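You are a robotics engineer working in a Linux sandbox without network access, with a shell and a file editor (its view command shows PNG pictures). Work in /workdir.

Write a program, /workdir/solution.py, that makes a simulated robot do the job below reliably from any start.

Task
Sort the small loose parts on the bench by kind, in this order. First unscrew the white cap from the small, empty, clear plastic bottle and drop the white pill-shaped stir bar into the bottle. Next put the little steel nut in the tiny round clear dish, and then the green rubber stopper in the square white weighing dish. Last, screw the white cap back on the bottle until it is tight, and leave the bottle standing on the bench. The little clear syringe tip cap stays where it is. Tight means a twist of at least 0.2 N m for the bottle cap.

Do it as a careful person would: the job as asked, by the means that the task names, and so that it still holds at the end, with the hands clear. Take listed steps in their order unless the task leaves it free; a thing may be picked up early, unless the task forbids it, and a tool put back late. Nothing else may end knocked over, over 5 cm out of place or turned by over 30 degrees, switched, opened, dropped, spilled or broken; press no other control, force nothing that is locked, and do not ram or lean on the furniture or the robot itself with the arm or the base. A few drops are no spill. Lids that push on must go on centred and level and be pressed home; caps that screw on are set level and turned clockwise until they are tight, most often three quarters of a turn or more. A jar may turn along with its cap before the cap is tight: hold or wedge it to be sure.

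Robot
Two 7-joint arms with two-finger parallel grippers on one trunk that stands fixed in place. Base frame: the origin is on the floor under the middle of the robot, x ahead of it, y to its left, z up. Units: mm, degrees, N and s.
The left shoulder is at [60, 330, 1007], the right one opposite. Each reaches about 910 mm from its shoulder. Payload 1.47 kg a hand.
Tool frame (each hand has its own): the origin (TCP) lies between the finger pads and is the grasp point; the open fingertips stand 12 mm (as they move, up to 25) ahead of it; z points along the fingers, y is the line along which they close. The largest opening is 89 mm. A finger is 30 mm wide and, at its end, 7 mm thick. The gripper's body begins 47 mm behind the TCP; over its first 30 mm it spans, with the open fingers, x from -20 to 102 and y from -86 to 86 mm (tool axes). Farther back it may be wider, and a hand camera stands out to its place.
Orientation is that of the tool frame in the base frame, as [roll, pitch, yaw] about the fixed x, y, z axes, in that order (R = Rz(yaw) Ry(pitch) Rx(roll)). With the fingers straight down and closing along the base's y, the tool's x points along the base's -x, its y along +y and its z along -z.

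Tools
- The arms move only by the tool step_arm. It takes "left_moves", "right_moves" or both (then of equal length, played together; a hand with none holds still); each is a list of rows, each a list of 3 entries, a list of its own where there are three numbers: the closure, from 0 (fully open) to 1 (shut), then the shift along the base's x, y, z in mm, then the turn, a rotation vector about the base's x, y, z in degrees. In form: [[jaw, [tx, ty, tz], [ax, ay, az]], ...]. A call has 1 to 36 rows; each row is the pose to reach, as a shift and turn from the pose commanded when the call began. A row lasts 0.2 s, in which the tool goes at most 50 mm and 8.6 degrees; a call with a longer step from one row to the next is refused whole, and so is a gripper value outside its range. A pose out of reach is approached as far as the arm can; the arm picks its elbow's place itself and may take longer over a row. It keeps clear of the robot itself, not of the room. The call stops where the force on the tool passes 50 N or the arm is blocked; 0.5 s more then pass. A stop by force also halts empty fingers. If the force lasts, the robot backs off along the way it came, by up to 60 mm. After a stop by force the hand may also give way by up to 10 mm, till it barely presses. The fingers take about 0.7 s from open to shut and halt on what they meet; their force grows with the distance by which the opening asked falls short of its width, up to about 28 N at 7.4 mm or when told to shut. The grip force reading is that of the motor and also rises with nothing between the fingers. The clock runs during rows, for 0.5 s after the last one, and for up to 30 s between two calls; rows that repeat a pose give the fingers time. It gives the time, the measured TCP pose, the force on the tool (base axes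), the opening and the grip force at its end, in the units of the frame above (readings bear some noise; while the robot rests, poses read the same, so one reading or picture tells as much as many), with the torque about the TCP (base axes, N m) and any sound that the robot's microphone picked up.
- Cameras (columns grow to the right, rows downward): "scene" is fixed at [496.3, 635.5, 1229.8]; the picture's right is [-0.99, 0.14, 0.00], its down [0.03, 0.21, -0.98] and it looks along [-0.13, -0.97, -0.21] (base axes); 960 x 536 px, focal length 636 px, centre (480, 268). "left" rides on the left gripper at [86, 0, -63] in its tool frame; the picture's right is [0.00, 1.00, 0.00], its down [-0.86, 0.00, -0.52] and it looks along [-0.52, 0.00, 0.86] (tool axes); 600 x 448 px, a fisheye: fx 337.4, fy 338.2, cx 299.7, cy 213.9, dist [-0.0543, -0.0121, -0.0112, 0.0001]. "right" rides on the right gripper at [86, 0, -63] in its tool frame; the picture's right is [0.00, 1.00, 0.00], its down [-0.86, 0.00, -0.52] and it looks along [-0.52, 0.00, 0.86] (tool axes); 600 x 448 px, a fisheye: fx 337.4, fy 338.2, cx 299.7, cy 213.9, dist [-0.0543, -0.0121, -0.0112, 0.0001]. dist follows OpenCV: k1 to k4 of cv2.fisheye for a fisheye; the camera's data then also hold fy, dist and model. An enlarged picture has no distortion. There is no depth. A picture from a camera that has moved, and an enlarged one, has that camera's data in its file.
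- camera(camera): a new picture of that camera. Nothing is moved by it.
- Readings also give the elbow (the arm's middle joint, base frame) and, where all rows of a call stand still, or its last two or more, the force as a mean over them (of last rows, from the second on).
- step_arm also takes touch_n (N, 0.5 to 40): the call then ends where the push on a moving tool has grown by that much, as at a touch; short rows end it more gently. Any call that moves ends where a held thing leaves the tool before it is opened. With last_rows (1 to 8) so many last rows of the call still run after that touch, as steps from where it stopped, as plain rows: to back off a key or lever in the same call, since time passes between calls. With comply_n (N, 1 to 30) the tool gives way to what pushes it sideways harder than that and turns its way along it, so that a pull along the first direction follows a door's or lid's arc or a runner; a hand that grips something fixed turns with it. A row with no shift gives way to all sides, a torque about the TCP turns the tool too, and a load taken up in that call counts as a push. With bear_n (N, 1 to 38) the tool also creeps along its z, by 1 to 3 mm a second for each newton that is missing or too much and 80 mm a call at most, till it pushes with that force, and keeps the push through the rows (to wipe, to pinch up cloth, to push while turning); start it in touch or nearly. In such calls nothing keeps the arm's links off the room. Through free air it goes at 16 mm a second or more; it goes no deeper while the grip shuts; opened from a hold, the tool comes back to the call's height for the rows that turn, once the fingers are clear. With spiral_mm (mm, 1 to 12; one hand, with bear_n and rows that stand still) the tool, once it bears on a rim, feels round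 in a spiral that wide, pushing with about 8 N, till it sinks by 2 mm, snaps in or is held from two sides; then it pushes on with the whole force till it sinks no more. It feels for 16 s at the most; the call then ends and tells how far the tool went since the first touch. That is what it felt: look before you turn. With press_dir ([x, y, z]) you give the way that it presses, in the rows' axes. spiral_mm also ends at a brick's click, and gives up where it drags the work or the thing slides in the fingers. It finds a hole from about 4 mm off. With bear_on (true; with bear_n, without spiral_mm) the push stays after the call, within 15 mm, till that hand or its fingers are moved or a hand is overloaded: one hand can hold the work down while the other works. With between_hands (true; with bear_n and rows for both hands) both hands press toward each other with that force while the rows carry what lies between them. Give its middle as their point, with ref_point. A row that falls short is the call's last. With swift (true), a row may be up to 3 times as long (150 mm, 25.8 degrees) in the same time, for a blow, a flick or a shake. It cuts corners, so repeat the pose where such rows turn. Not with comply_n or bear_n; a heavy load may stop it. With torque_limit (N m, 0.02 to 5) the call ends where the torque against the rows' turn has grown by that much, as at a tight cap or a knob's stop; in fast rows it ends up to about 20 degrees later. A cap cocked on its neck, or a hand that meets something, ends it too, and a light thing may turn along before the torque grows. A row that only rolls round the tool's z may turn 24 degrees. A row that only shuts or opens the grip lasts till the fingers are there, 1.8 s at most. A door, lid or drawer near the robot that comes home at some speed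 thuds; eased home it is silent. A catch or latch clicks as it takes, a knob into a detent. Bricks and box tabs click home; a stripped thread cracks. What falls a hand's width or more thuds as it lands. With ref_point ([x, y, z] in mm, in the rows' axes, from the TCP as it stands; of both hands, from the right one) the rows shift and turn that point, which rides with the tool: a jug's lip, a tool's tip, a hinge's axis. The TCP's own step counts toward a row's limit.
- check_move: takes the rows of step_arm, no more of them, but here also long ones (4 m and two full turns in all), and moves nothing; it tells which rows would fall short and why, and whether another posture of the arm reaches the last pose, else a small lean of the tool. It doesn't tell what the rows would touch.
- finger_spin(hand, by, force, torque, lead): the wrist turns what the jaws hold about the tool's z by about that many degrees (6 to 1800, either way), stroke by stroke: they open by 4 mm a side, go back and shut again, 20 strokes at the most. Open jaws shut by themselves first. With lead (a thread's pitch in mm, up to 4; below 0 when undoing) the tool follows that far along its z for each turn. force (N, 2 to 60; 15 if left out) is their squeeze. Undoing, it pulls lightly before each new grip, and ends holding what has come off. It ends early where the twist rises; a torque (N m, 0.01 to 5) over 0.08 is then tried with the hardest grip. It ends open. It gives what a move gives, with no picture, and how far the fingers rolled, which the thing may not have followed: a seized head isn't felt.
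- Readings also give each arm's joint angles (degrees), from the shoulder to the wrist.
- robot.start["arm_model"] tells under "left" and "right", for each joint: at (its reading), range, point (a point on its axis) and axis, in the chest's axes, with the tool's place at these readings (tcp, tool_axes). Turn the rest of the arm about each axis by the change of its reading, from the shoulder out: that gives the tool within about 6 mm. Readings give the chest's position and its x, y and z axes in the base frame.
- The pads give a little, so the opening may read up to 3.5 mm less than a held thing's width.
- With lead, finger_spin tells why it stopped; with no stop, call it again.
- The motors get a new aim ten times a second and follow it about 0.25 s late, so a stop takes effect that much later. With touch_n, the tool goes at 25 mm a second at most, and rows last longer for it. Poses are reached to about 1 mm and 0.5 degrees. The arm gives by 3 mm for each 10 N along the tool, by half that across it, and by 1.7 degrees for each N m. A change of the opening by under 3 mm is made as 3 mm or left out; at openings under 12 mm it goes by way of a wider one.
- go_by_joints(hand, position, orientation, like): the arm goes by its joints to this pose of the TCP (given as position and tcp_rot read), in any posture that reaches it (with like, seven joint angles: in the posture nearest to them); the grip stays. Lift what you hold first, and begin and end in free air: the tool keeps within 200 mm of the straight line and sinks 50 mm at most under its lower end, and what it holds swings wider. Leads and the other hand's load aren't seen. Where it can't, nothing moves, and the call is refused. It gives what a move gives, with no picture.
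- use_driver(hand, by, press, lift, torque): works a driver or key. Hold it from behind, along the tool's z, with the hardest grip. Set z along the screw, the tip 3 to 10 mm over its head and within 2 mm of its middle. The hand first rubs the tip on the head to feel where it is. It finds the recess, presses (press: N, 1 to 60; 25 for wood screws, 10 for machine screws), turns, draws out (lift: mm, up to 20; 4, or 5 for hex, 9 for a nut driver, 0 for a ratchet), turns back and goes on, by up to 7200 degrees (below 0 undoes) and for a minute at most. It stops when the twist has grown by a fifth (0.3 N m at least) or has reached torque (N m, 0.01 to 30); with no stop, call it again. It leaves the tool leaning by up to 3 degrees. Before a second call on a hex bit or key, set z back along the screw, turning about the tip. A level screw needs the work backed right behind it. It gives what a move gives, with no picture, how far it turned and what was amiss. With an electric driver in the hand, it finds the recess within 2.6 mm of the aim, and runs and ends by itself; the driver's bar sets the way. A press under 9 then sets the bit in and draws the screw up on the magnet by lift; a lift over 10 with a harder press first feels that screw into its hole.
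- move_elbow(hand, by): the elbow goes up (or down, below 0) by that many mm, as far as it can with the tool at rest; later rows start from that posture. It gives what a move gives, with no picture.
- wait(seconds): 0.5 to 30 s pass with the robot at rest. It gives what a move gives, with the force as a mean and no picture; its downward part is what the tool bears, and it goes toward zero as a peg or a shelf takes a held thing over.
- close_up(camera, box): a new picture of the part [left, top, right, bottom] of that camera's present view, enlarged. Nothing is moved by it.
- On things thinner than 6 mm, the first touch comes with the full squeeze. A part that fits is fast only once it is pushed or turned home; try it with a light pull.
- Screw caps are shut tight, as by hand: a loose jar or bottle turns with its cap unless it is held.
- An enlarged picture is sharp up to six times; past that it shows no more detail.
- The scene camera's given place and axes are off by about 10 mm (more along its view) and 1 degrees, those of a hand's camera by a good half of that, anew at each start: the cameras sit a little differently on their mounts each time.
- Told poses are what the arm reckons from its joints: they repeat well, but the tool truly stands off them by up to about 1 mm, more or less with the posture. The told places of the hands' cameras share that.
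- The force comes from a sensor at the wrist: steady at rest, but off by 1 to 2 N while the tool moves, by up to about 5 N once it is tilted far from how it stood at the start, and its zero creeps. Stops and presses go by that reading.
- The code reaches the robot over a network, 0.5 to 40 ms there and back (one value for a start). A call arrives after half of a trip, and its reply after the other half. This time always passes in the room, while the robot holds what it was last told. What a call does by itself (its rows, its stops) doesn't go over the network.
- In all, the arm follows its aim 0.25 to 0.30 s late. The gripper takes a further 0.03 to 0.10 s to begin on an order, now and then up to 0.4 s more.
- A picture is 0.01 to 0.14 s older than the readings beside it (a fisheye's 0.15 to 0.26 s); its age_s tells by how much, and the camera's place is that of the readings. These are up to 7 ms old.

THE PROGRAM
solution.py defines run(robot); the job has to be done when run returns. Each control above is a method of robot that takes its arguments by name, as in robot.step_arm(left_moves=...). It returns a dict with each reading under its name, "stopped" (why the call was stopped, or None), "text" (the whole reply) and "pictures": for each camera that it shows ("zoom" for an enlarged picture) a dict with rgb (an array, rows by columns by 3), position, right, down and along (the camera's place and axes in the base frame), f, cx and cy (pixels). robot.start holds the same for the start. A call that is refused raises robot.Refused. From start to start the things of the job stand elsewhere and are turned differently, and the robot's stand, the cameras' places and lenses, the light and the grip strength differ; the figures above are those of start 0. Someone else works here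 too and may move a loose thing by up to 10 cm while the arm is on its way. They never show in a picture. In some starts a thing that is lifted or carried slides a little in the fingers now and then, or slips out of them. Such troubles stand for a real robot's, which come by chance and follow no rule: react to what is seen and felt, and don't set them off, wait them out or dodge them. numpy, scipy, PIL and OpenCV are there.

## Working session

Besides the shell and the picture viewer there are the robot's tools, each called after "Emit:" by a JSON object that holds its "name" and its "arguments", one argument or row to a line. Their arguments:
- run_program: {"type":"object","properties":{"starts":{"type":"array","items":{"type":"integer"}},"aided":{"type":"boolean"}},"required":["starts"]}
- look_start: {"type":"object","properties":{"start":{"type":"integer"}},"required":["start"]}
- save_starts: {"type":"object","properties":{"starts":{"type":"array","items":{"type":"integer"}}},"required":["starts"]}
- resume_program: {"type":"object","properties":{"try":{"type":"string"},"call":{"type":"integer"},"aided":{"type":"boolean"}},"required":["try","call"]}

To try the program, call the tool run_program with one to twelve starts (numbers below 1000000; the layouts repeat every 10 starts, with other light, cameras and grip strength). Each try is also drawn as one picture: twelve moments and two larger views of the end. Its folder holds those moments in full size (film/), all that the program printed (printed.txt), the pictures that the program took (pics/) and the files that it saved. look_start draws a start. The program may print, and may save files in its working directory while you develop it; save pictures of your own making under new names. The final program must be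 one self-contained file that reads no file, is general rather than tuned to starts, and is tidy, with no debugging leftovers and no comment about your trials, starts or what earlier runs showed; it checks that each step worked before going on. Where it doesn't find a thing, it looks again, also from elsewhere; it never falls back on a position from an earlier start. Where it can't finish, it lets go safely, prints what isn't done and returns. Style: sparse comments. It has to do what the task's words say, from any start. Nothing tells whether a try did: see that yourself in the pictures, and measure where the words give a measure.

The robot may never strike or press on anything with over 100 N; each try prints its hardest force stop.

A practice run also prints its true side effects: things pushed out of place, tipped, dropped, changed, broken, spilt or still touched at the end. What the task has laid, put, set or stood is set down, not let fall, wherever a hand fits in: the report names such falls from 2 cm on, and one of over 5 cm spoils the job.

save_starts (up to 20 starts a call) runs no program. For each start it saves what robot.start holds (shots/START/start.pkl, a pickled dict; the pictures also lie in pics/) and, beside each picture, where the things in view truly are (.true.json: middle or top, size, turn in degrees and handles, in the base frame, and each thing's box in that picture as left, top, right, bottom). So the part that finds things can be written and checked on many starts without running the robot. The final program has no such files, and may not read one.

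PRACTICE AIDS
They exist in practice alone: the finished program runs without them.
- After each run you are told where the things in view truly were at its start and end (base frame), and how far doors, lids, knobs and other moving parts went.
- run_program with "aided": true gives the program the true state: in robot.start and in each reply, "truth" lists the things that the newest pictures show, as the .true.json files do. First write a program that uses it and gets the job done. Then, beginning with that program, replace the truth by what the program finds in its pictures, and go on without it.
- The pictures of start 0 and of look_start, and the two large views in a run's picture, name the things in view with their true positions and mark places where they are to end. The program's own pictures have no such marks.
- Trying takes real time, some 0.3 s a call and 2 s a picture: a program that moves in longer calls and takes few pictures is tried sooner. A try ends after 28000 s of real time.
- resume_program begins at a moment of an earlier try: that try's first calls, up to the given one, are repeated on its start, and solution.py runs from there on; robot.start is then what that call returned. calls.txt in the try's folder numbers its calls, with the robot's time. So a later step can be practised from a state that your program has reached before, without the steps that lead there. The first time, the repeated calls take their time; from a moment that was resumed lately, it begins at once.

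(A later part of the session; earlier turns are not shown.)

```bash
cd /workdir && cmp solution.py final_v7.py && echo same && wc -l solution.py && python -m py_compile solution.py && grep -n "open(\|truth\|pickle\|imwrite\|\.save(" solution.py; grep -n "#" solution.py | head -60; ls runs | tail -15
```

```text
same
1377 solution.py
13:TRAVEL = 160.0  # fingertips over the bench between places
14:TIP = 25.0  # fingertips ahead of the TCP
213:        self.robot.wait(seconds=0.5)  # pictures are older than the readings
228:            if "bear_n" in options:  # the tool has crept up or down
373:# outlines: (height over the bench, outline, weight); core: radius of the plain middle, dark if hollow;
374:# alone: radius of the bare bench around it.
595:            self.height[solid & (levels > 0.45 * level)] = height + 4  # the foot of a clear thing may not show
599:        self.height = np.minimum(filled, np.maximum(ndimage.grey_opening(filled, 4), 28))  # what is narrow is not tall
638:# Upright cylinders (radius, height) that each thing fills.
642:# middle, tips: heights of the grasp point and the fingertips; offsets: where along the tool's x the thing may lie;
643:# roll: the most sideways lean; pitches: the leans to choose from.
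657:# middle, up, along: the thing's grasp point and axes in the tool frame; under: how far it reaches below that point;
658:# level: it was taken standing upright, with the fingers straight down.
678:        self.holding_arm = []  # the bulk of the left arm while it holds the bottle
679:        self.misses = []  # azimuths from which a grasp has just failed
817:# The least score at which a sighting counts, and the height to look at.
820:# Heights of the floor and of the fingertips when letting go.
826:# Upright cylinders (distance behind the bottle, radius, height) that the holding arm fills.
830:TIGHT = 0.33  # N m, with a margin over what is asked
840:        self.heading = None  # of the left hand while it lies sideways for the bottle
843:    # Looking
941:    # Moving
1066:    # The parts
1145:    # The bottle and its cap
1264:        right.feel(raised(off_centre, -12), touch_n=3)  # the cap may have slid, so the rim's height is felt
1277:            right.load = load._replace(level=not self.retrying)  # after a second miss it is gripped anew
1317:    # The whole job
1325:                    self.note_cap(on=True)  # it may have fallen onto the neck, so feel there first
042_start263
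042_start264
042_start269
043_start269
044_start270
044_start271
044_start272
044_start273
044_start274
044_start275
044_start276
044_start277
044_start278
044_start279
045_start276
```

```bash
cd /workdir && cat runs/044_start276/printed.txt | head -60; sed -n 50,70p runs/044_start276/calls.txt | cut -c1-260
```

```text
something is in the way of the cap; trying again
the cap slipped out; trying again
All done.
50 90.9 s step_arm
51 92.5 s step_arm
52 93.6 s step_arm
53 95.8 s step_arm
54 97.3 s step_arm
55 100.6 s step_arm
56 101.7 s step_arm
57 102.8 s step_arm
58 104.8 s step_arm
59 105.9 s step_arm
60 107.3 s step_arm
61 109.0 s step_arm
62 113.6 s step_arm
63 114.9 s step_arm
64 116.9 s step_arm
65 121.3 s go_by_joints
66 122.8 s step_arm
67 127.0 s step_arm
68 128.0 s wait
69 128.0 s close_up
70 132.2 s step_arm
```

```bash
cd /workdir && cat runs/045_start276/solution.py; echo ------; cat runs/045_start276/printed.txt; ls runs/044_start276 runs/044_start276/pics | head -100; sed -n 1145,1377p solution.py
```

```text
import numpy as np
def show(r):
    print({k: r[k] for k in r if k.startswith(("right_p", "right_tcp", "right_w", "right_to", "right_f", "left_p", "left_f", "stopped"))})
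    for t in r.get("truth", []):
        if "bottle" in t["name"]: print("  ", {k: t[k] for k in ("name", "centre", "yaw", "tilt")})
def run(robot):
    show(robot.start)
------
{'stopped': None, 'left_position': [547.1, -165.9, 954.1], 'left_finger_gap': 59.2, 'right_position': [671.3, -219.6, 949.0], 'right_tcp_rot': [179.9, -0.1, -19.9], 'right_wrist_force': [-0.3, 0.4, 0.2], 'right_torque': [-0.05, -0.06, 0.0], 'right_finger_gap': 32.4}
   {'name': 'plastic bottle', 'centre': [554.0, -168.0, 955.0], 'yaw': 103.0, 'tilt': 0}
   {'name': 'bottle cap', 'centre': [672.0, -220.0, 930.0], 'yaw': 58.0, 'tilt': 0}
runs/044_start276:
calls.txt
film
film.png
pics
printed.txt
solution.py

runs/044_start276/pics:
000_left.json
000_left.png
000_right.json
000_right.png
000_scene.json
000_scene.png
004_zoom.json
004_zoom.png
005_zoom.json
005_zoom.png
006_zoom.json
006_zoom.png
007_zoom.json
007_zoom.png
009_zoom.json
009_zoom.png
010_zoom.json
010_zoom.png
011_zoom.json
011_zoom.png
012_zoom.json
012_zoom.png
014_zoom.json
014_zoom.png
015_zoom.json
015_zoom.png
016_zoom.json
016_zoom.png
017_zoom.json
017_zoom.png
025_zoom.json
025_zoom.png
033_zoom.json
033_zoom.png
086_zoom.json
086_zoom.png
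091_zoom.json
091_zoom.png
095_zoom.json
095_zoom.png
105_zoom.json
105_zoom.png
113_zoom.json
113_zoom.png
118_zoom.json
118_zoom.png
121_zoom.json
121_zoom.png
129_zoom.json
129_zoom.png
137_zoom.json
137_zoom.png
141_zoom.json
141_zoom.png
144_zoom.json
144_zoom.png
147_zoom.json
147_zoom.png
151_zoom.json
151_zoom.png
157_zoom.json
157_zoom.png
165_zoom.json
165_zoom.png
168_zoom.json
168_zoom.png
175_zoom.json
175_zoom.png
182_zoom.json
182_zoom.png
186_zoom.json
186_zoom.png
192_zoom.json
192_zoom.png
242_zoom.json
242_zoom.png
    # The bottle and its cap

    @property
    def capped(self):
        return self.bottle == "capped bottle"

    def note_cap(self, on):
        seen = self.things.pop(self.bottle)
        self.bottle = "capped bottle" if on else "bottle"
        self.things[self.bottle] = seen

    def lie_sideways(self):
        """Turns the left hand nearly flat, high over the place from which it will hold the bottle."""
        left = self.left
        self.travel(left, left.hover((tips_of(left.aim)[:2] + [400, 150]) / 2, 230, -60), gap=FULL_GAP)
        for pose in self.bench.hold_poses(left, self.right, self.bottle):
            heading = azimuth_and_lean(pose.axes)[0]
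            with suppress(self.robot.Refused):
                left.change_posture(raised(pose, 190), HOLD_JOINTS[wrap(heading - left.outward(pose.position)) > 0])
                self.heading = heading
                return pose
        raise Failed("the left hand cannot get at the bottle")

    def hold_bottle(self):
        """The left hand comes down beside the bottle, grips its body and brings it into the right hand's reach."""
        left, kind = self.left, self.bottle
        if self.bench.holding_arm:
            return
        self.let_go_of_bottle()
        self.locate(kind)
        left.move(raised(self.lie_sideways(), 125))
        self.confirm(left, kind, 40)
        xy, heading = self.things[kind].xy, self.heading
        left.move(raised(hold_pose(xy, heading), 100))
        left.move(hold_pose(xy, heading), touch_n=5)
        left.set_gap(0)
        if not 55 < left.gap < 64:
            raise Retry("the left hand missed the bottle")
        if not self.right.reaches(Pose(at(xy, CAP_GRIP + 30), attitude(0))):
            xy = self.bench.free_spot(xy, [self.right], [kind], 70)
            left.move(raised(left.aim, 45), raised(hold_pose(xy, heading), 45), step=20)
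            left.feel(raised(hold_pose(xy, heading), -3), touch_n=2)
            self.things[kind] = Sighting(1, xy)
        self.bench.holding_arm = [(Sighting(1, xy - back * unit(heading)), *size, 0) for back, *size in HOLDING_ARM]

    def let_go_of_bottle(self):
        if self.heading is not None:
            self.park(self.right)
            self.bench.holding_arm = []
            self.left.set_gap(FULL_GAP)
            self.left.feel(Pose(at(self.left.aim.position, BENCH + 244), self.left.aim.axes), step=30)
            self.left.stand_up()
            self.heading = None

    def over_bottle(self, azimuth, gap=None):
        """Brings the right hand over the held bottle; returns the bottle's axis."""
        held = self.things[self.bottle]
        self.travel(self.right, self.right.hover(held.xy, TRAVEL + 15 * (not self.capped), azimuth), gap=gap)
        moved = self.sight(self.right, self.bottle, 12)
        if moved is None or moved > 7:
            self.things[self.bottle] = held
        return self.things[self.bottle].xy

    def lift_cap(self, level):
        """Pulls lightly; tells whether the cap has come off."""
        right = self.right
        if right.feel(raised(right.aim, 24), touch_n=4) or right.gap < 30:
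            return False
        self.note_cap(on=False)
        right.load = Load("cap", right.gap, np.array([0, 0, 17.0]), -UP, np.array([1.0, 0, 0]), 14, level)
        return True

    def regrip(self, xy, height, azimuth):
        right = self.right
        right.set_gap(44)
        right.move(Pose(at(xy, height), right.aim.axes), Pose(at(xy, height), attitude(azimuth)))
        right.set_gap(0)
        if 17 < right.gap < 28:
            self.note_cap(on=False)
            self.things.setdefault("cap", Sighting(0, xy))
            raise Retry("the neck is bare")
        if 35 <= right.gap < 43 and self.lift_cap(level=False):
            raise Retry("the cap sat askew")
        if not 30 < right.gap < 35:
            raise Retry("the fingers missed the cap")

    def take_cap_off(self):
        right = self.right
        self.hold_bottle()
        first, last = self.heading - STROKE / 2, self.heading + STROKE / 2
        xy = self.over_bottle(first, 48)
        right.move(Pose(at(xy, CAP_GRIP), attitude(first)), touch_n=4)
        for stroke in range(14):
            height = CAP_GRIP + 0.5 * min(stroke, 6)
            self.regrip(xy, height, first)
            right.move(Pose(at(xy, height + 0.5), attitude(last)))
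            if stroke >= 5 and stroke % 2 and self.lift_cap(level=True):
                return
        raise Failed("the cap does not come off")

    def unscrew(self):
        if self.capped:
            self.take_cap_off()
        if self.right.load:
            self.lay_aside(self.right)
        self.let_go_of_bottle()
        self.locate("cap")

    def seat_cap(self):
        """Sets the cap level on the neck, feeling round for it if it lands on the rim."""
        right = self.right
        self.hold_bottle()
        self.fetch("cap", "bottle")
        self.hold_bottle()
        azimuth, load = self.heading + STROKE / 2, right.load
        axes = attitude(azimuth)
        xy = self.over_bottle(azimuth) - (axes @ load.middle)[:2]
        off_centre = Pose(at(xy + 7 * unit(azimuth + 90), RIM + load.under + load.middle[2]), axes)
        right.move(raised(off_centre, 16), step=20)
        right.feel(raised(off_centre, -12), touch_n=3)  # the cap may have slid, so the rim's height is felt
        rim = Pose(at(xy, right.aim.position[2]), axes)

        def on_rim():
            return right.aim.position[2] > min(rim.position[2], off_centre.position[2]) - 10

        right.move(raised(right.aim, 5), raised(rim, 5))
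        right.feel(raised(rim, -17), touch_n=3)
        if on_rim():
            right.feel(right.aim, settle=9, bear_n=8)
        if on_rim() and not right.feel(right.aim, settle=2, bear_n=6, spiral_mm=5):
            right.move(Pose(at(xy, right.aim.position[2]), axes))
        if on_rim():
            right.load = load._replace(level=not self.retrying)  # after a second miss it is gripped anew
            raise Retry("the cap does not sit on the neck")
        self.note_cap(on=True)

    def tighten(self, last):
        """Turns on in small steps as far as this grip goes; tells whether the cap is tight."""
        right, slack = self.right, self.right.twist
        while wrap(right.azimuth - last) > 1:
            right.move(Pose(right.aim.position, attitude(right.azimuth - 2)), settle=1)
            if right.twist - slack > TIGHT:
                return True
        return False

    def screw_on(self):
        right = self.right
        if self.capped:
            self.take_cap_off()
        self.seat_cap()
        xy = self.things[self.bottle].xy
        first, last = self.heading + STROKE / 2, self.heading - STROKE / 2
        turned, snug, tight = 0, False, False
        while not tight:
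            if turned > 700:
                raise Retry("the thread does not take")
            self.regrip(xy, CAP_GRIP + max(0, 2.5 - turned / 120), first)
            if snug:
                tight = self.tighten(last)
            else:
                snug = bool(right.feel(Pose(right.aim.position, attitude(last)), bear_n=4, torque_limit=0.15))
            turned += wrap(first - right.azimuth)
        if turned < 150:
            raise Retry("the cap is cocked")
        right.set_gap(50)
        right.move(raised(right.aim, 30))

    def leave_bottle(self):
        self.let_go_of_bottle()
        self.inspect(self.bottle)
        self.withdraw()

    # The whole job

    def recover(self):
        """Opens and lifts the hands after a mishap, and notes where a lost load may lie."""
        for hand in (self.right, self.left):
            if hand.dropped:
                self.things[hand.load.kind] = Sighting(0, tips_of(hand.aim)[:2])
                if hand.load.kind == "cap" and self.bench.holding_arm and self.bench.distance("cap", "bottle") < 45:
                    self.note_cap(on=True)  # it may have fallen onto the neck, so feel there first
                hand.load = None
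            if hand is self.left and self.heading is not None:
                continue
            if not hand.load and hand.jaw == 1:
                hand.set_gap(max(hand.gap + 9, 24))
            if tips_of(hand.aim)[2] < BENCH + TRAVEL - 5:
                hand.feel(raised(hand.aim, 30), hand.hover(tips_of(hand.aim), TRAVEL, hand.azimuth), step=25)
            if hand.cramped:
                hand.stand_up()

    def attempt(self, step, tries=8):
        for number in range(tries):
            try:
                self.retrying = number > 0
                if self.retrying:
                    self.recover()
                return step()
            except (Retry, self.robot.Refused) as mishap:
                print(f"{mishap}; trying again")
        raise Failed("too many tries")

    def let_go_safely(self):
        with suppress(Retry, self.robot.Refused):
            self.recover()
        for hand in self.hands:
            with suppress(Failed):
                self.attempt(lambda hand=hand: hand.load and self.lay_aside(hand), 3)
        with suppress(Failed):
            self.attempt(self.withdraw, 3)

    def run(self):
        undone = {"look over the bench": self.survey,
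                  "unscrew the cap and lay it aside": self.unscrew,
                  "drop the stir bar into the bottle": self.drop_bar,
                  "put the nut in the clear dish": partial(self.put, "nut", "dish"),
                  "put the stopper in the weighing dish": partial(self.put, "stopper", "tray"),
                  "screw the cap back on": self.screw_on,
                  "leave the bottle standing": self.leave_bottle}
        for words, step in list(undone.items()):
            try:
                self.attempt(step)
                del undone[words]
            except Failed as reason:
                print(f"Could not {words}: {reason}.")
                self.let_go_safely()
                if step == self.survey or (step == self.unscrew and self.capped):
                    break
        print(f"Not done: {'; '.join(undone)}." if undone else "All done.")


def run(robot):
    Job(robot).run()
```

```bash
cd /workdir && sed -n 941,1145p solution.py
```

```text
    # Moving

    def route(self, hand, goal):
        """Up, across and down again; a load is carried no higher than it has to be."""
        stations = [(tips_of(end), azimuth_and_lean(end.axes)[0]) for end in (hand.aim, goal)]
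        over_all = TRAVEL + 45 * (self.heading is not None)
        height = hand.load and self.bench.carry_height(hand, *stations) or over_all
        rise = BENCH + height - tips_of(hand.aim)[2]
        over = [hand.hover(tips, height, azimuth) for tips, azimuth in stations if tips[2] < BENCH + height - 5]
        return [raised(hand.aim, min(rise, 70))] * int(rise > 5) + over + [goal]

    def park(self, hand):
        if not hand.parked:
            hand.move(*self.route(hand, hand.home))

    def withdraw(self):
        self.let_go_of_bottle()
        for hand in self.hands:
            self.park(hand)

    def travel(self, hand, pose, gap=None):
        if hand is self.left:
            self.let_go_of_bottle()
            self.park(self.right)
        elif self.heading is None:
            self.park(self.left)
        hand.move(*self.route(hand, pose), pose, gap=gap)

    def bring(self, hand, xy, azimuth):
        """Carries the load low, and stops a little short so that the camera sees the place."""
        short = xy - 20 * unit(azimuth)
        height = self.bench.carry_height(hand, (short, azimuth))
        self.travel(hand, hand.hover(short, height, azimuth) if height else hand.hover(xy, TRAVEL, azimuth))

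    def approach(self, hand, kind, plan, gap=None):
        """Comes to rest over the planned pose and looks; returns that pose, corrected."""
        if self.heading is not None and plan(None).cost > 0.8:
            self.let_go_of_bottle()
        for _ in range(3):
            pose, before = plan(None).pose, self.things[kind]
            if pose is None:
                break
            azimuth = azimuth_and_lean(pose.axes)[0]
            if hand.load:
                self.bring(hand, before.xy, azimuth)
            else:
                self.travel(hand, hand.hover(before.xy, TRAVEL, azimuth), gap=gap)
            self.confirm(hand, kind, 110)
            now = self.things[kind]
            turned = now.pose != before.pose or (now.pose == "lying" and abs(now.turn - before.turn) > 40)
            if not turned and (pose := plan(azimuth).pose):
                return pose
        raise Retry(f"the {hand.name} hand finds no way to the {kind}")

    def touch_down(self, hand, kind, pose, grip):
        """Feels for the bench on either side of a flat thing."""
        hand.feel(raised(pose, -4), touch_n=2)
        on_dish = self.bench.distance(kind, "dish") < 24 or self.bench.distance(kind, "tray") < 35
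        if hand.aim.position[2] > pose.position[2] + 3 + 7 * on_dish:
            raise Retry(f"the fingers landed on something beside the {kind}")
        if abs(pose.axes[2, 1]) > 0.03:
            hand.feel(raised(hand.aim, 1), gap=grip.widths[1] + 3, settle=2)
            hand.feel(raised(hand.aim, -6), touch_n=2)
        hand.move(raised(hand.aim, 0.4))

    def pick(self, hand, kind):
        plan = partial(self.bench.grasp, hand, kind)
        pose = self.approach(hand, kind, plan, GRIPS[kind, self.things[kind].pose].opening)
        seen = self.things[kind]
        grip = GRIPS[kind, seen.pose]
        if kind != "cap" or seen.pose == "upright":
            hand.move(raised(pose, 50), touch_n=8)
            moved = self.sight(hand, kind, 30)
            if moved is None or self.things[kind].pose != seen.pose:
                self.things[kind] = seen
            elif moved > 12 or not (pose := plan(hand.azimuth).pose):
                raise Retry(f"the {kind} has moved")
        seen = self.things[kind]
        hand.move(raised(pose, 35), gap=grip.opening, touch_n=8)
        self.bench.misses.append(hand.azimuth)
        if grip.tips:
            hand.move(pose, touch_n=3)
        else:
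            self.touch_down(hand, kind, pose, grip)
        hand.set_gap(0)
        if not grip.widths[0] < hand.gap < grip.widths[1]:
            raise Retry(f"the fingers missed the {kind}")
        position, axes = hand.aim
        middle = axes.T @ (at(seen.xy, BENCH + grip.middle) - position) * [1, 0, 1]
        up, under = UP, grip.middle
        if flips(axes):
            up, under = at(unit(hand.azimuth), 0), 16.5 if seen.pose == "inverted" else 10.5
        level = seen.pose == "upright" and axes[2, 2] < -0.999
        hand.load = Load(kind, hand.gap, middle, axes.T @ up, axes.T @ at(unit(seen.turn), 0), under, level)
        self.bench.misses = []
        del self.things[kind]

    def set_down(self, hand, target, xy=None):
        """Lowers the load into a dish or onto the bench, and lets go."""
        load, (floor, tips) = hand.load, FLOORS[target]

        def plan(near):
            return self.bench.release(hand, self.things[target].xy if target else xy, floor, tips, [target], near)

        if target:
            pose = self.approach(hand, target, plan)
        elif pose := plan(None).pose:
            self.travel(hand, raised(pose, 70))
        else:
            raise Retry(f"there is no room for the {load.kind}")
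        height = pose.position[2]
        hand.move(raised(pose, min(60, hand.aim.position[2] - height)), raised(pose, 18), step=35)
        hand.feel(raised(pose, max(-4, least_height(pose.axes, load.width + 9, tips) - height)), touch_n=2)
        if hand.aim.position[2] > height + 12:
            raise Retry(f"something is in the way of the {load.kind}")
        xy = (hand.aim.position + hand.aim.axes @ load.middle)[:2]
        self.things[load.kind] = Sighting(1, xy, hand.azimuth, "lying" if load.kind == "bar" else "upright")
        hand.set_gap(max(load.width + 9, 20))
        hand.move(raised(hand.aim, 12), raised(hand.aim, 65), step=12)

    def lay_aside(self, hand, *others):
        """Sets the load down on bare bench, where the other hands reach it too."""
        room = 120 if hand.load.kind == "cap" and not hand.load.level else 62
        self.set_down(hand, None, self.bench.free_spot(tips_of(hand.aim)[:2], [hand, *others], room=room))

    # The parts

    def carrier(self, kind, target):
        """The hand that holds the thing already, or else the one best placed to fetch it."""
        for hand in self.hands:
            if hand.load and hand.load.kind == kind:
                return hand
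        self.locate(kind)
        hand = min(self.hands, key=lambda hand: self.bench.grasp(hand, kind).cost + self.strain(hand, kind, target))
        self.pick(hand, kind)
        return hand

    def strain(self, hand, kind, target):
        """How hard it is for the hand to bring the thing to the target; from 2 on it cannot."""
        if kind == "cap":
            return 3.0 * (hand is self.left)
        distance = apart(self.things[target].xy, hand.shoulder)
        return 2.0 if distance > (830 if target == "bottle" else 775) else max(0, distance - 620) / 400

    def fetch(self, kind, target):
        """Returns a hand that holds the thing; it goes by way of the bench to change hands or be righted."""
        self.locate(target)
        for _ in range(8):
            hand = self.carrier(kind, target)
            if self.strain(hand, kind, target) < 2 and (kind != "cap" or hand.load.level):
                return hand
            self.let_go_of_bottle()
            self.lay_aside(hand, *([self.right] if kind == "cap" else self.hands))
        raise Failed(f"the {kind} cannot be brought to the {target}")

    def lies_in(self, kind, target):
        self.inspect(kind)
        self.inspect(target)
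        return self.bench.distance(kind, target) < INSIDE[target]

    def already_in(self, kind, target):
        return self.retrying and not any(hand.load for hand in self.hands) and self.lies_in(kind, target)

    def put(self, kind, target):
        if self.already_in(kind, target):
            return
        self.set_down(self.fetch(kind, target), target)
        if not self.lies_in(kind, target):
            raise Retry(f"the {kind} is not in the {target}")

    def shows_through_neck(self, hand, empty):
        """Whether the bottle's floor looks less plain than when it was empty, from above or a little aside."""
        for offset in ((0, 0), (16, 0), (0, 16), (-16, 0), (0, -16)):
            self.watch(hand, self.things["bottle"].xy + offset, 280)
            if self.sight(hand, "bottle", 50) is not None:
                if unevenness(self.view, self.things["bottle"].xy) > empty + 0.025:
                    return True
        return False

    def drop_bar(self):
        """Tips the bar's end into the neck and lets go."""
        if self.already_in("bar", "bottle"):
            return
        hand = self.fetch("bar", "bottle")
        self.watch(hand, self.things["bottle"].xy, 280)
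        self.confirm(hand, "bottle", 50)
        xy = self.things["bottle"].xy
        empty = unevenness(self.view, xy)
        along = hand.load.along * -np.sign(hand.load.along[0])
        heading = hand.outward(xy)
        axes = attitude(heading, np.clip(65 - np.degrees(np.arcsin(along[2])), 45, 80) * unit(heading))
        in_neck = Pose(at(xy, RIM + 0.5) - axes @ (hand.load.middle + 8 * along), axes)
        hand.move(raised(in_neck, 45), raised(in_neck, 16))
        hand.feel(in_neck, touch_n=2)
        if hand.aim.position[2] > in_neck.position[2] + 4:
            hand.move(raised(hand.aim, 60))
            self.lay_aside(hand)
            raise Retry("the bar met the rim")
        self.things["bar"] = Sighting(0, xy)
        hand.set_gap(22)
        hand.move(raised(hand.aim, 50))
        if not (self.shows_through_neck(hand, empty) or self.lies_in("bar", "bottle")):
            raise Retry("the bar fell beside the bottle")

    # The bottle and its cap
```

```bash
cd /workdir && cat > solution.py <<'EOF'
import numpy as np
def show(r):
    print({k: r[k] for k in r if k.startswith(("right_p", "right_tcp", "right_w", "right_to", "right_f", "right_g", "right_el", "right_j", "left_p", "left_f", "left_w", "left_el", "stopped"))})
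    print(r.get("text", "")[:900])
    for t in r.get("truth", []):
        if "bottle" in t["name"]: print("  ", {k: t[k] for k in ("name", "centre", "yaw", "tilt")})
def run(robot):
    show(robot.start)
    robot.camera(camera="right")
    robot.camera(camera="scene")
    show(robot.camera(camera="left"))
EOF
```

```text
(no output)
```

Emit:
{"name": "resume_program", "arguments": {
  "try": "044_start276",
  "call": 57,
  "aided": true
}}

```text
start 276: the program ran to its end; ended at 103 s after 3 calls; force stops 0; side effects: microtube lid is still touched; clear bottle is still touched; clear bottle/cap is still touched; picture: runs/046_start276/film.png
truly, at the start (base frame, mm): plastic bottle middle [553.0, -168.0, 954.0], turned 103.0 degrees; magnetic stir bar middle [649.0, 78.0, 904.0], turned 109.0 degrees; steel nut middle [527.0, 176.0, 902.0], turned -176.0 degrees; small clear dish middle [671.0, -99.0, 903.0], turned 75.0 degrees; rubber stopper middle [505.0, 9.0, 918.0], turned 150.0 degrees; weighing dish middle [558.0, -294.0, 913.0], turned -127.0 degrees; bottle cap middle [553.0, -168.0, 1002.0], turned 103.0 degrees; tube cap middle [541.0, 310.0, 993.0], turned -110.0 degrees
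truly, at the end (base frame, mm): plastic bottle middle [554.0, -168.0, 955.0], turned 103.0 degrees; magnetic stir bar middle [649.0, 78.0, 904.0], turned 109.0 degrees; steel nut middle [527.0, 176.0, 902.0], turned -176.0 degrees; small clear dish middle [671.0, -99.0, 903.0], turned 75.0 degrees; rubber stopper middle [505.0, 9.0, 918.0], turned 150.0 degrees; weighing dish middle [558.0, -294.0, 913.0], turned -127.0 degrees; bottle cap middle [672.0, -221.0, 925.0], turned 58.0 degrees; microtube middle [764.0, -218.0, 989.0], turned -5.0 degrees; microtube middle [762.0, -198.0, 989.0], turned -12.0 degrees; microtube middle [764.0, -238.0, 989.0], turned 2.0 degrees; microtube lid middle [764.0, -218.0, 1009.0], turned to -0.0 degrees (shut 0.0, open 130.0); microtube rack middle [789.0, -217.0, 953.0], turned -87.0 degrees; microtube middle [781.0, -217.0, 989.0], turned 16.0 degrees; microtube middle [780.0, -197.0, 989.0], turned 9.0 degrees; microtube middle [782.0, -238.0, 989.0], turned -7.0 degrees; microtube lid middle [780.0, -197.0, 1009.0], turned to -0.0 degrees (shut 0.0, open 130.0)
truly, parts that move: microtube lid turns from 0 (shut) to 130 (open) degrees: -0 at the start, -0 to -0 on the way, -0 at the end; microtube lid turns from 0 (shut) to 130 (open) degrees: -0 at the start, -0 to -0 on the way, -0 at the end; microtube lid turns from 0 (shut) to 130 (open) degrees: -0 at the start, -0 to -0 on the way, -0 at the end; microtube lid turns from 0 (shut) to 130 (open) degrees: -0 at the start, -0 to -0 on the way, -0 at the end
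{'stopped': "stopped in row 1 (right hand): the force on the tool changed by as much as was asked; the commanded pose now lies on the row's line, as far along as the tool got", 'left_position': [547.2, -165.9, 954.1], 'left_wrist_force': [-0.3, -1.3, -0.7], 'left_finger_gap': 59.2, 'left_elbow': [156.1, 176.7, 1244.1], 'right_position': [670.7, -219.9, 944.5], 'right_tcp_rot': [179.9, -0.2, -19.9], 'right_wrist_force': [-0.3, 0.3, 1.3], 'right_torque': [-0.06, -0.11, 0.0], 'right_finger_gap': 32.4, 'right_grasp_force': 27.9, 'right_joint angles': [20.4, 31.5, -14.0, 78.5, 7.5, 70.9, 25.8], 'right_elbow': [248.9, -272.9, 1230.0], 'stopped in row 1 (right hand)': "the force on the tool changed by as much as was asked; the commanded pose now lies on the row's line, as far along as the tool got"}
clock: 102.8
left_position: [547.2, -165.9, 954.1]
left_tcp_rot: [-177.8, -79.9, -17.7]
left_wrist_force: [-0.3, -1.3, -0.7]
left_torque: [0.0, -0.12, 0.2]
left_finger_gap: 59.2
left_grasp_force: 26.4
left_joint angles: [59.7, 27.2, -5.7, 107.6, -122.6, 46.6, 143.9]
left_elbow: [156.1, 176.7, 1244.1]
right_position: [670.7, -219.9, 944.5]
right_tcp_rot: [179.9, -0.2, -19.9]
right_wrist_force: [-0.3, 0.3, 1.3]
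right_torque: [-0.06, -0.11, 0.0]
right_finger_gap: 32.4
right_grasp_force: 27.9
right_joint angles: [20.4, 31.5, -14.0, 78.5, 7.5, 70.9, 25.8]
right_elbow: [248.9, -272.9, 1230.0]
right joints allow a turn about the tool's z of: [160.0, -210.0]
chest position: [-0.1, 0.1, 1007.1]
chest axes: [[1.0, 0.0, 0.0], [0.0, 1.0, 0.0], [0.0, 0.0, 1.0]]
stopped in row 1 (right hand): the force on the tool changed by as much as was asked; the commanded pose now lies on the row's line, as far a
   {'name': 'plastic bottle', 'centre': [554.0, -168.0, 955.0], 'yaw': 103.0, 'tilt': 0}
   {'name': 'bottle cap', 'centre': [672.0, -221.0, 925.0], 'yaw': 58.0, 'tilt': 0}
{'stopped': None}
taken
   {'name': 'plastic bottle', 'centre': [554.0, -168.0, 955.0], 'yaw': 103.0, 'tilt': 0}
   {'name': 'bottle cap', 'centre': [672.0, -221.0, 925.0], 'yaw': 58.0, 'tilt': 0}
```

View /workdir/runs/046_start276/film.png

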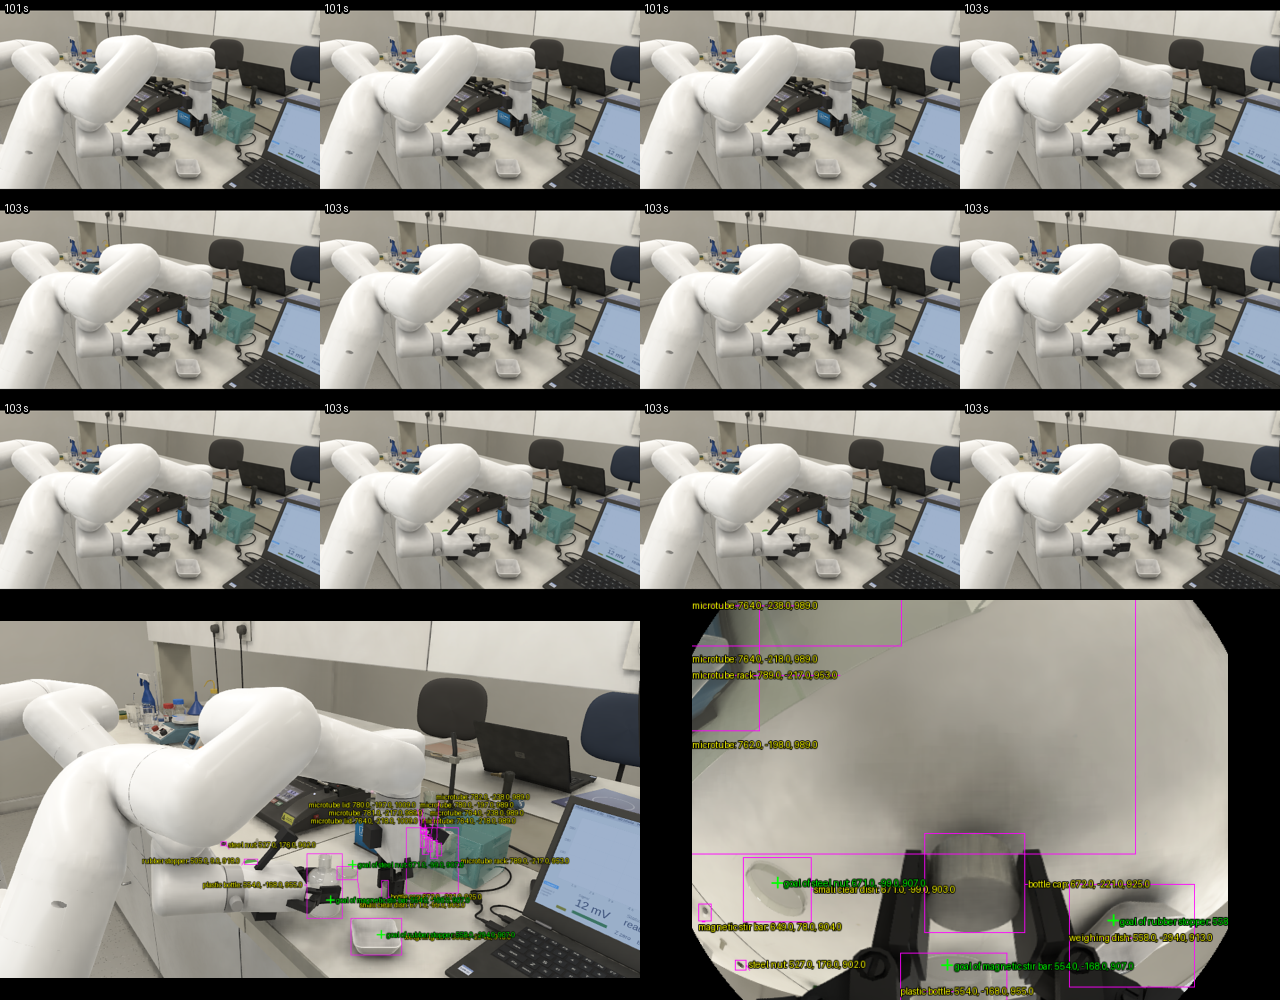

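Emit:
{"name": "resume_program", "arguments": {
  "try": "044_start276",
  "call": 60,
  "aided": true
}}

```text
start 276: the program ran to its end; ended at 107 s after 3 calls; force stops 0; side effects: clear bottle is still touched; clear bottle/cap is still touched; picture: runs/047_start276/film.png
truly, at the start (base frame, mm): plastic bottle middle [553.0, -168.0, 954.0], turned 103.0 degrees; magnetic stir bar middle [649.0, 78.0, 904.0], turned 109.0 degrees; steel nut middle [527.0, 176.0, 902.0], turned -176.0 degrees; small clear dish middle [671.0, -99.0, 903.0], turned 75.0 degrees; rubber stopper middle [505.0, 9.0, 918.0], turned 150.0 degrees; weighing dish middle [558.0, -294.0, 913.0], turned -127.0 degrees; bottle cap middle [553.0, -168.0, 1002.0], turned 103.0 degrees; tube cap middle [541.0, 310.0, 993.0], turned -110.0 degrees
truly, at the end (base frame, mm): plastic bottle middle [554.0, -168.0, 955.0], turned 103.0 degrees; magnetic stir bar middle [649.0, 78.0, 904.0], turned 109.0 degrees; steel nut middle [527.0, 176.0, 902.0], turned -176.0 degrees; small clear dish middle [671.0, -99.0, 903.0], turned 75.0 degrees; rubber stopper middle [505.0, 9.0, 918.0], turned 150.0 degrees; weighing dish middle [558.0, -294.0, 913.0], turned -127.0 degrees; bottle cap middle [672.0, -220.0, 982.0], turned 58.0 degrees; microtube lid middle [764.0, -218.0, 1009.0], turned to -0.0 degrees (shut 0.0, open 130.0); microtube middle [764.0, -218.0, 989.0], turned -5.0 degrees; microtube lid middle [762.0, -198.0, 1009.0], turned to -0.0 degrees (shut 0.0, open 130.0); microtube middle [762.0, -198.0, 989.0], turned -12.0 degrees; microtube lid middle [764.0, -238.0, 1009.0], turned to -0.0 degrees (shut 0.0, open 130.0); microtube middle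 [764.0, -238.0, 989.0], turned 2.0 degrees; microtube lid middle [781.0, -217.0, 1009.0], turned to -0.0 degrees (shut 0.0, open 130.0); microtube middle [781.0, -217.0, 989.0], turned 16.0 degrees; microtube lid middle [780.0, -197.0, 1009.0], turned to -0.0 degrees (shut 0.0, open 130.0)
truly, parts that move: microtube lid turns from 0 (shut) to 130 (open) degrees: -0 at the start, -0 to -0 on the way, -0 at the end; microtube lid turns from 0 (shut) to 130 (open) degrees: -0 at the start, -0 to -0 on the way, -0 at the end; microtube lid turns from 0 (shut) to 130 (open) degrees: -0 at the start, -0 to -0 on the way, -0 at the end; microtube lid turns from 0 (shut) to 130 (open) degrees: -0 at the start, -0 to -0 on the way, -0 at the end; microtube lid turns from 0 (shut) to 130 (open) degrees: -0 at the start, -0 to -0 on the way, -0 at the end; microtube lid turns from 0 (shut) to 130 (open) degrees: -0 at the start, -0 to -0 on the way, -0 at the end
{'stopped': None, 'left_position': [547.1, -166.0, 954.1], 'left_wrist_force': [-0.3, -1.1, -1.1], 'left_finger_gap': 59.2, 'left_elbow': [156.1, 177.0, 1244.0], 'right_position': [671.4, -219.7, 1001.0], 'right_tcp_rot': [-179.9, 0.2, -19.9], 'right_wrist_force': [-0.1, 0.0, 0.1], 'right_torque': [0.0, -0.02, -0.01], 'right_finger_gap': 32.4, 'right_grasp_force': 27.8, 'right_joint angles': [19.0, 31.3, -13.2, 69.3, 7.1, 80.3, 26.3], 'right_elbow': [249.0, -277.9, 1231.0]}
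clock: 107.0
left_position: [547.1, -166.0, 954.1]
left_tcp_rot: [-177.8, -79.9, -17.7]
left_wrist_force: [-0.3, -1.1, -1.1]
left_mean force: [-0.22, -1.07, -1.01]
left_torque: [-0.01, -0.17, 0.17]
left_finger_gap: 59.2
left_grasp_force: 27.0
left_joint angles: [59.7, 27.2, -5.7, 107.6, -122.6, 46.6, 143.9]
left_elbow: [156.1, 177.0, 1244.0]
right_position: [671.4, -219.7, 1001.0]
right_tcp_rot: [-179.9, 0.2, -19.9]
right_wrist_force: [-0.1, 0.0, 0.1]
right_mean force: [-0.25, 0.18, 0.16]
right_torque: [0.0, -0.02, -0.01]
right_finger_gap: 32.4
right_grasp_force: 27.8
right_joint angles: [19.0, 31.3, -13.2, 69.3, 7.1, 80.3, 26.3]
right_elbow: [249.0, -277.9, 1231.0]
right joints allow a turn about the tool's z of: [160.0, -210.0]
chest position: [-0.1, 0.1, 1007.1]
chest axes: [[1.0, 0.0, 0.0], [0.0, 1.0, 0.0], [0.0, 0.0, 1.0]]
   {'name': 'plastic bottle', 'centre': [554.0, -168.0, 955.0], 'yaw': 103.0, 'tilt': 0}
   {'name': 'bottle cap', 'centre': [672.0, -220.0, 982.0], 'yaw': 58.0, 'tilt': 0}
{'stopped': None}
taken
   {'name': 'plastic bottle', 'centre': [554.0, -168.0, 955.0], 'yaw': 103.0, 'tilt': 0}
   {'name': 'bottle cap', 'centre': [672.0, -220.0, 982.0], 'yaw': 58.0, 'tilt': 0}
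```

Emit:
{"name": "resume_program", "arguments": {
  "try": "044_start276",
  "call": 62,
  "aided": true
}}

```text
start 276: the program ran to its end; ended at 113 s after 3 calls; force stops 0; side effects: clear bottle is still touched; clear bottle/cap is still touched; picture: runs/048_start276/film.png
truly, at the start (base frame, mm): plastic bottle middle [553.0, -168.0, 954.0], turned 103.0 degrees; magnetic stir bar middle [649.0, 78.0, 904.0], turned 109.0 degrees; steel nut middle [527.0, 176.0, 902.0], turned -176.0 degrees; small clear dish middle [671.0, -99.0, 903.0], turned 75.0 degrees; rubber stopper middle [505.0, 9.0, 918.0], turned 150.0 degrees; weighing dish middle [558.0, -294.0, 913.0], turned -127.0 degrees; bottle cap middle [553.0, -168.0, 1002.0], turned 103.0 degrees; tube cap middle [541.0, 310.0, 993.0], turned -110.0 degrees
truly, at the end (base frame, mm): plastic bottle middle [554.0, -168.0, 955.0], turned 103.0 degrees; magnetic stir bar middle [649.0, 78.0, 904.0], turned 109.0 degrees; steel nut middle [527.0, 176.0, 902.0], turned -176.0 degrees; small clear dish middle [671.0, -99.0, 903.0], turned 75.0 degrees; rubber stopper middle [505.0, 9.0, 918.0], turned 150.0 degrees; weighing dish middle [558.0, -294.0, 913.0], turned -127.0 degrees; bottle cap middle [330.0, -500.0, 1159.0], turned 168.0 degrees; microtube middle [762.0, -198.0, 989.0], turned -12.0 degrees; microtube lid middle [762.0, -198.0, 1009.0], turned to -0.0 degrees (shut 0.0, open 130.0); microtube middle [764.0, -218.0, 989.0], turned -5.0 degrees; microtube lid middle [764.0, -218.0, 1009.0], turned to -0.0 degrees (shut 0.0, open 130.0); microtube middle [764.0, -238.0, 989.0], turned 2.0 degrees; microtube lid middle [764.0, -238.0, 1009.0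], turned to -0.0 degrees (shut 0.0, open 130.0); microtube middle [780.0, -197.0, 989.0], turned 9.0 degrees; microtube lid middle [780.0, -197.0, 1009.0], turned to -0.0 degrees (shut 0.0, open 130.0); microtube middle [781.0, -217.0, 989.0], turned 16.0 degrees
truly, parts that move: microtube lid turns from 0 (shut) to 130 (open) degrees: -0 at the start, -0 to -0 on the way, -0 at the end; microtube lid turns from 0 (shut) to 130 (open) degrees: -0 at the start, -0 to -0 on the way, -0 at the end; microtube lid turns from 0 (shut) to 130 (open) degrees: -0 at the start, -0 to -0 on the way, -0 at the end; microtube lid turns from 0 (shut) to 130 (open) degrees: -0 at the start, -0 to -0 on the way, -0 at the end; microtube lid turns from 0 (shut) to 130 (open) degrees: -0 at the start, -0 to -0 on the way, -0 at the end; microtube lid turns from 0 (shut) to 130 (open) degrees: -0 at the start, -0 to -0 on the way, -0 at the end
{'stopped': None, 'left_position': [547.1, -166.0, 954.1], 'left_wrist_force': [-0.5, -1.0, -1.1], 'left_finger_gap': 59.2, 'left_elbow': [156.1, 176.7, 1244.1], 'right_position': [329.8, -500.2, 1177.9], 'right_tcp_rot': [-179.9, -0.1, 89.8], 'right_wrist_force': [-0.4, -0.3, 0.3], 'right_torque': [0.04, -0.06, 0.0], 'right_finger_gap': 32.4, 'right_grasp_force': 27.9, 'right_joint angles': [14.2, -32.2, -29.0, 106.2, -15.3, 102.3, -104.1], 'right_elbow': [-48.1, -382.9, 1279.0]}
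clock: 112.6
left_position: [547.1, -166.0, 954.1]
left_tcp_rot: [-177.8, -79.9, -17.7]
left_wrist_force: [-0.5, -1.0, -1.1]
left_torque: [-0.02, -0.17, 0.19]
left_finger_gap: 59.2
left_grasp_force: 26.3
left_joint angles: [59.6, 27.2, -5.7, 107.6, -122.6, 46.6, 143.9]
left_elbow: [156.1, 176.7, 1244.1]
right_position: [329.8, -500.2, 1177.9]
right_tcp_rot: [-179.9, -0.1, 89.8]
right_wrist_force: [-0.4, -0.3, 0.3]
right_torque: [0.04, -0.06, 0.0]
right_finger_gap: 32.4
right_grasp_force: 27.9
right_joint angles: [14.2, -32.2, -29.0, 106.2, -15.3, 102.3, -104.1]
right_elbow: [-48.1, -382.9, 1279.0]
right joints allow a turn about the tool's z of: [360.0, -130.0]
chest position: [-0.1, 0.1, 1007.1]
chest axes: [[1.0, -0.0001, 0.0], [0.0001, 1.0, 0.0], [0.0, 0.0, 1.0]]
   {'name': 'plastic bottle', 'centre': [554.0, -168.0, 955.0], 'yaw': 103.0, 'tilt': 0}
   {'name': 'bottle cap', 'centre': [330.0, -499.0, 1159.0], 'yaw': 168.0, 'tilt': 0}
{'stopped': None}
taken
   {'name': 'plastic bottle', 'centre': [554.0, -168.0, 955.0], 'yaw': 103.0, 'tilt': 0}
   {'name': 'bottle cap', 'centre': [330.0, -500.0, 1159.0], 'yaw': 168.0, 'tilt': 0}
```

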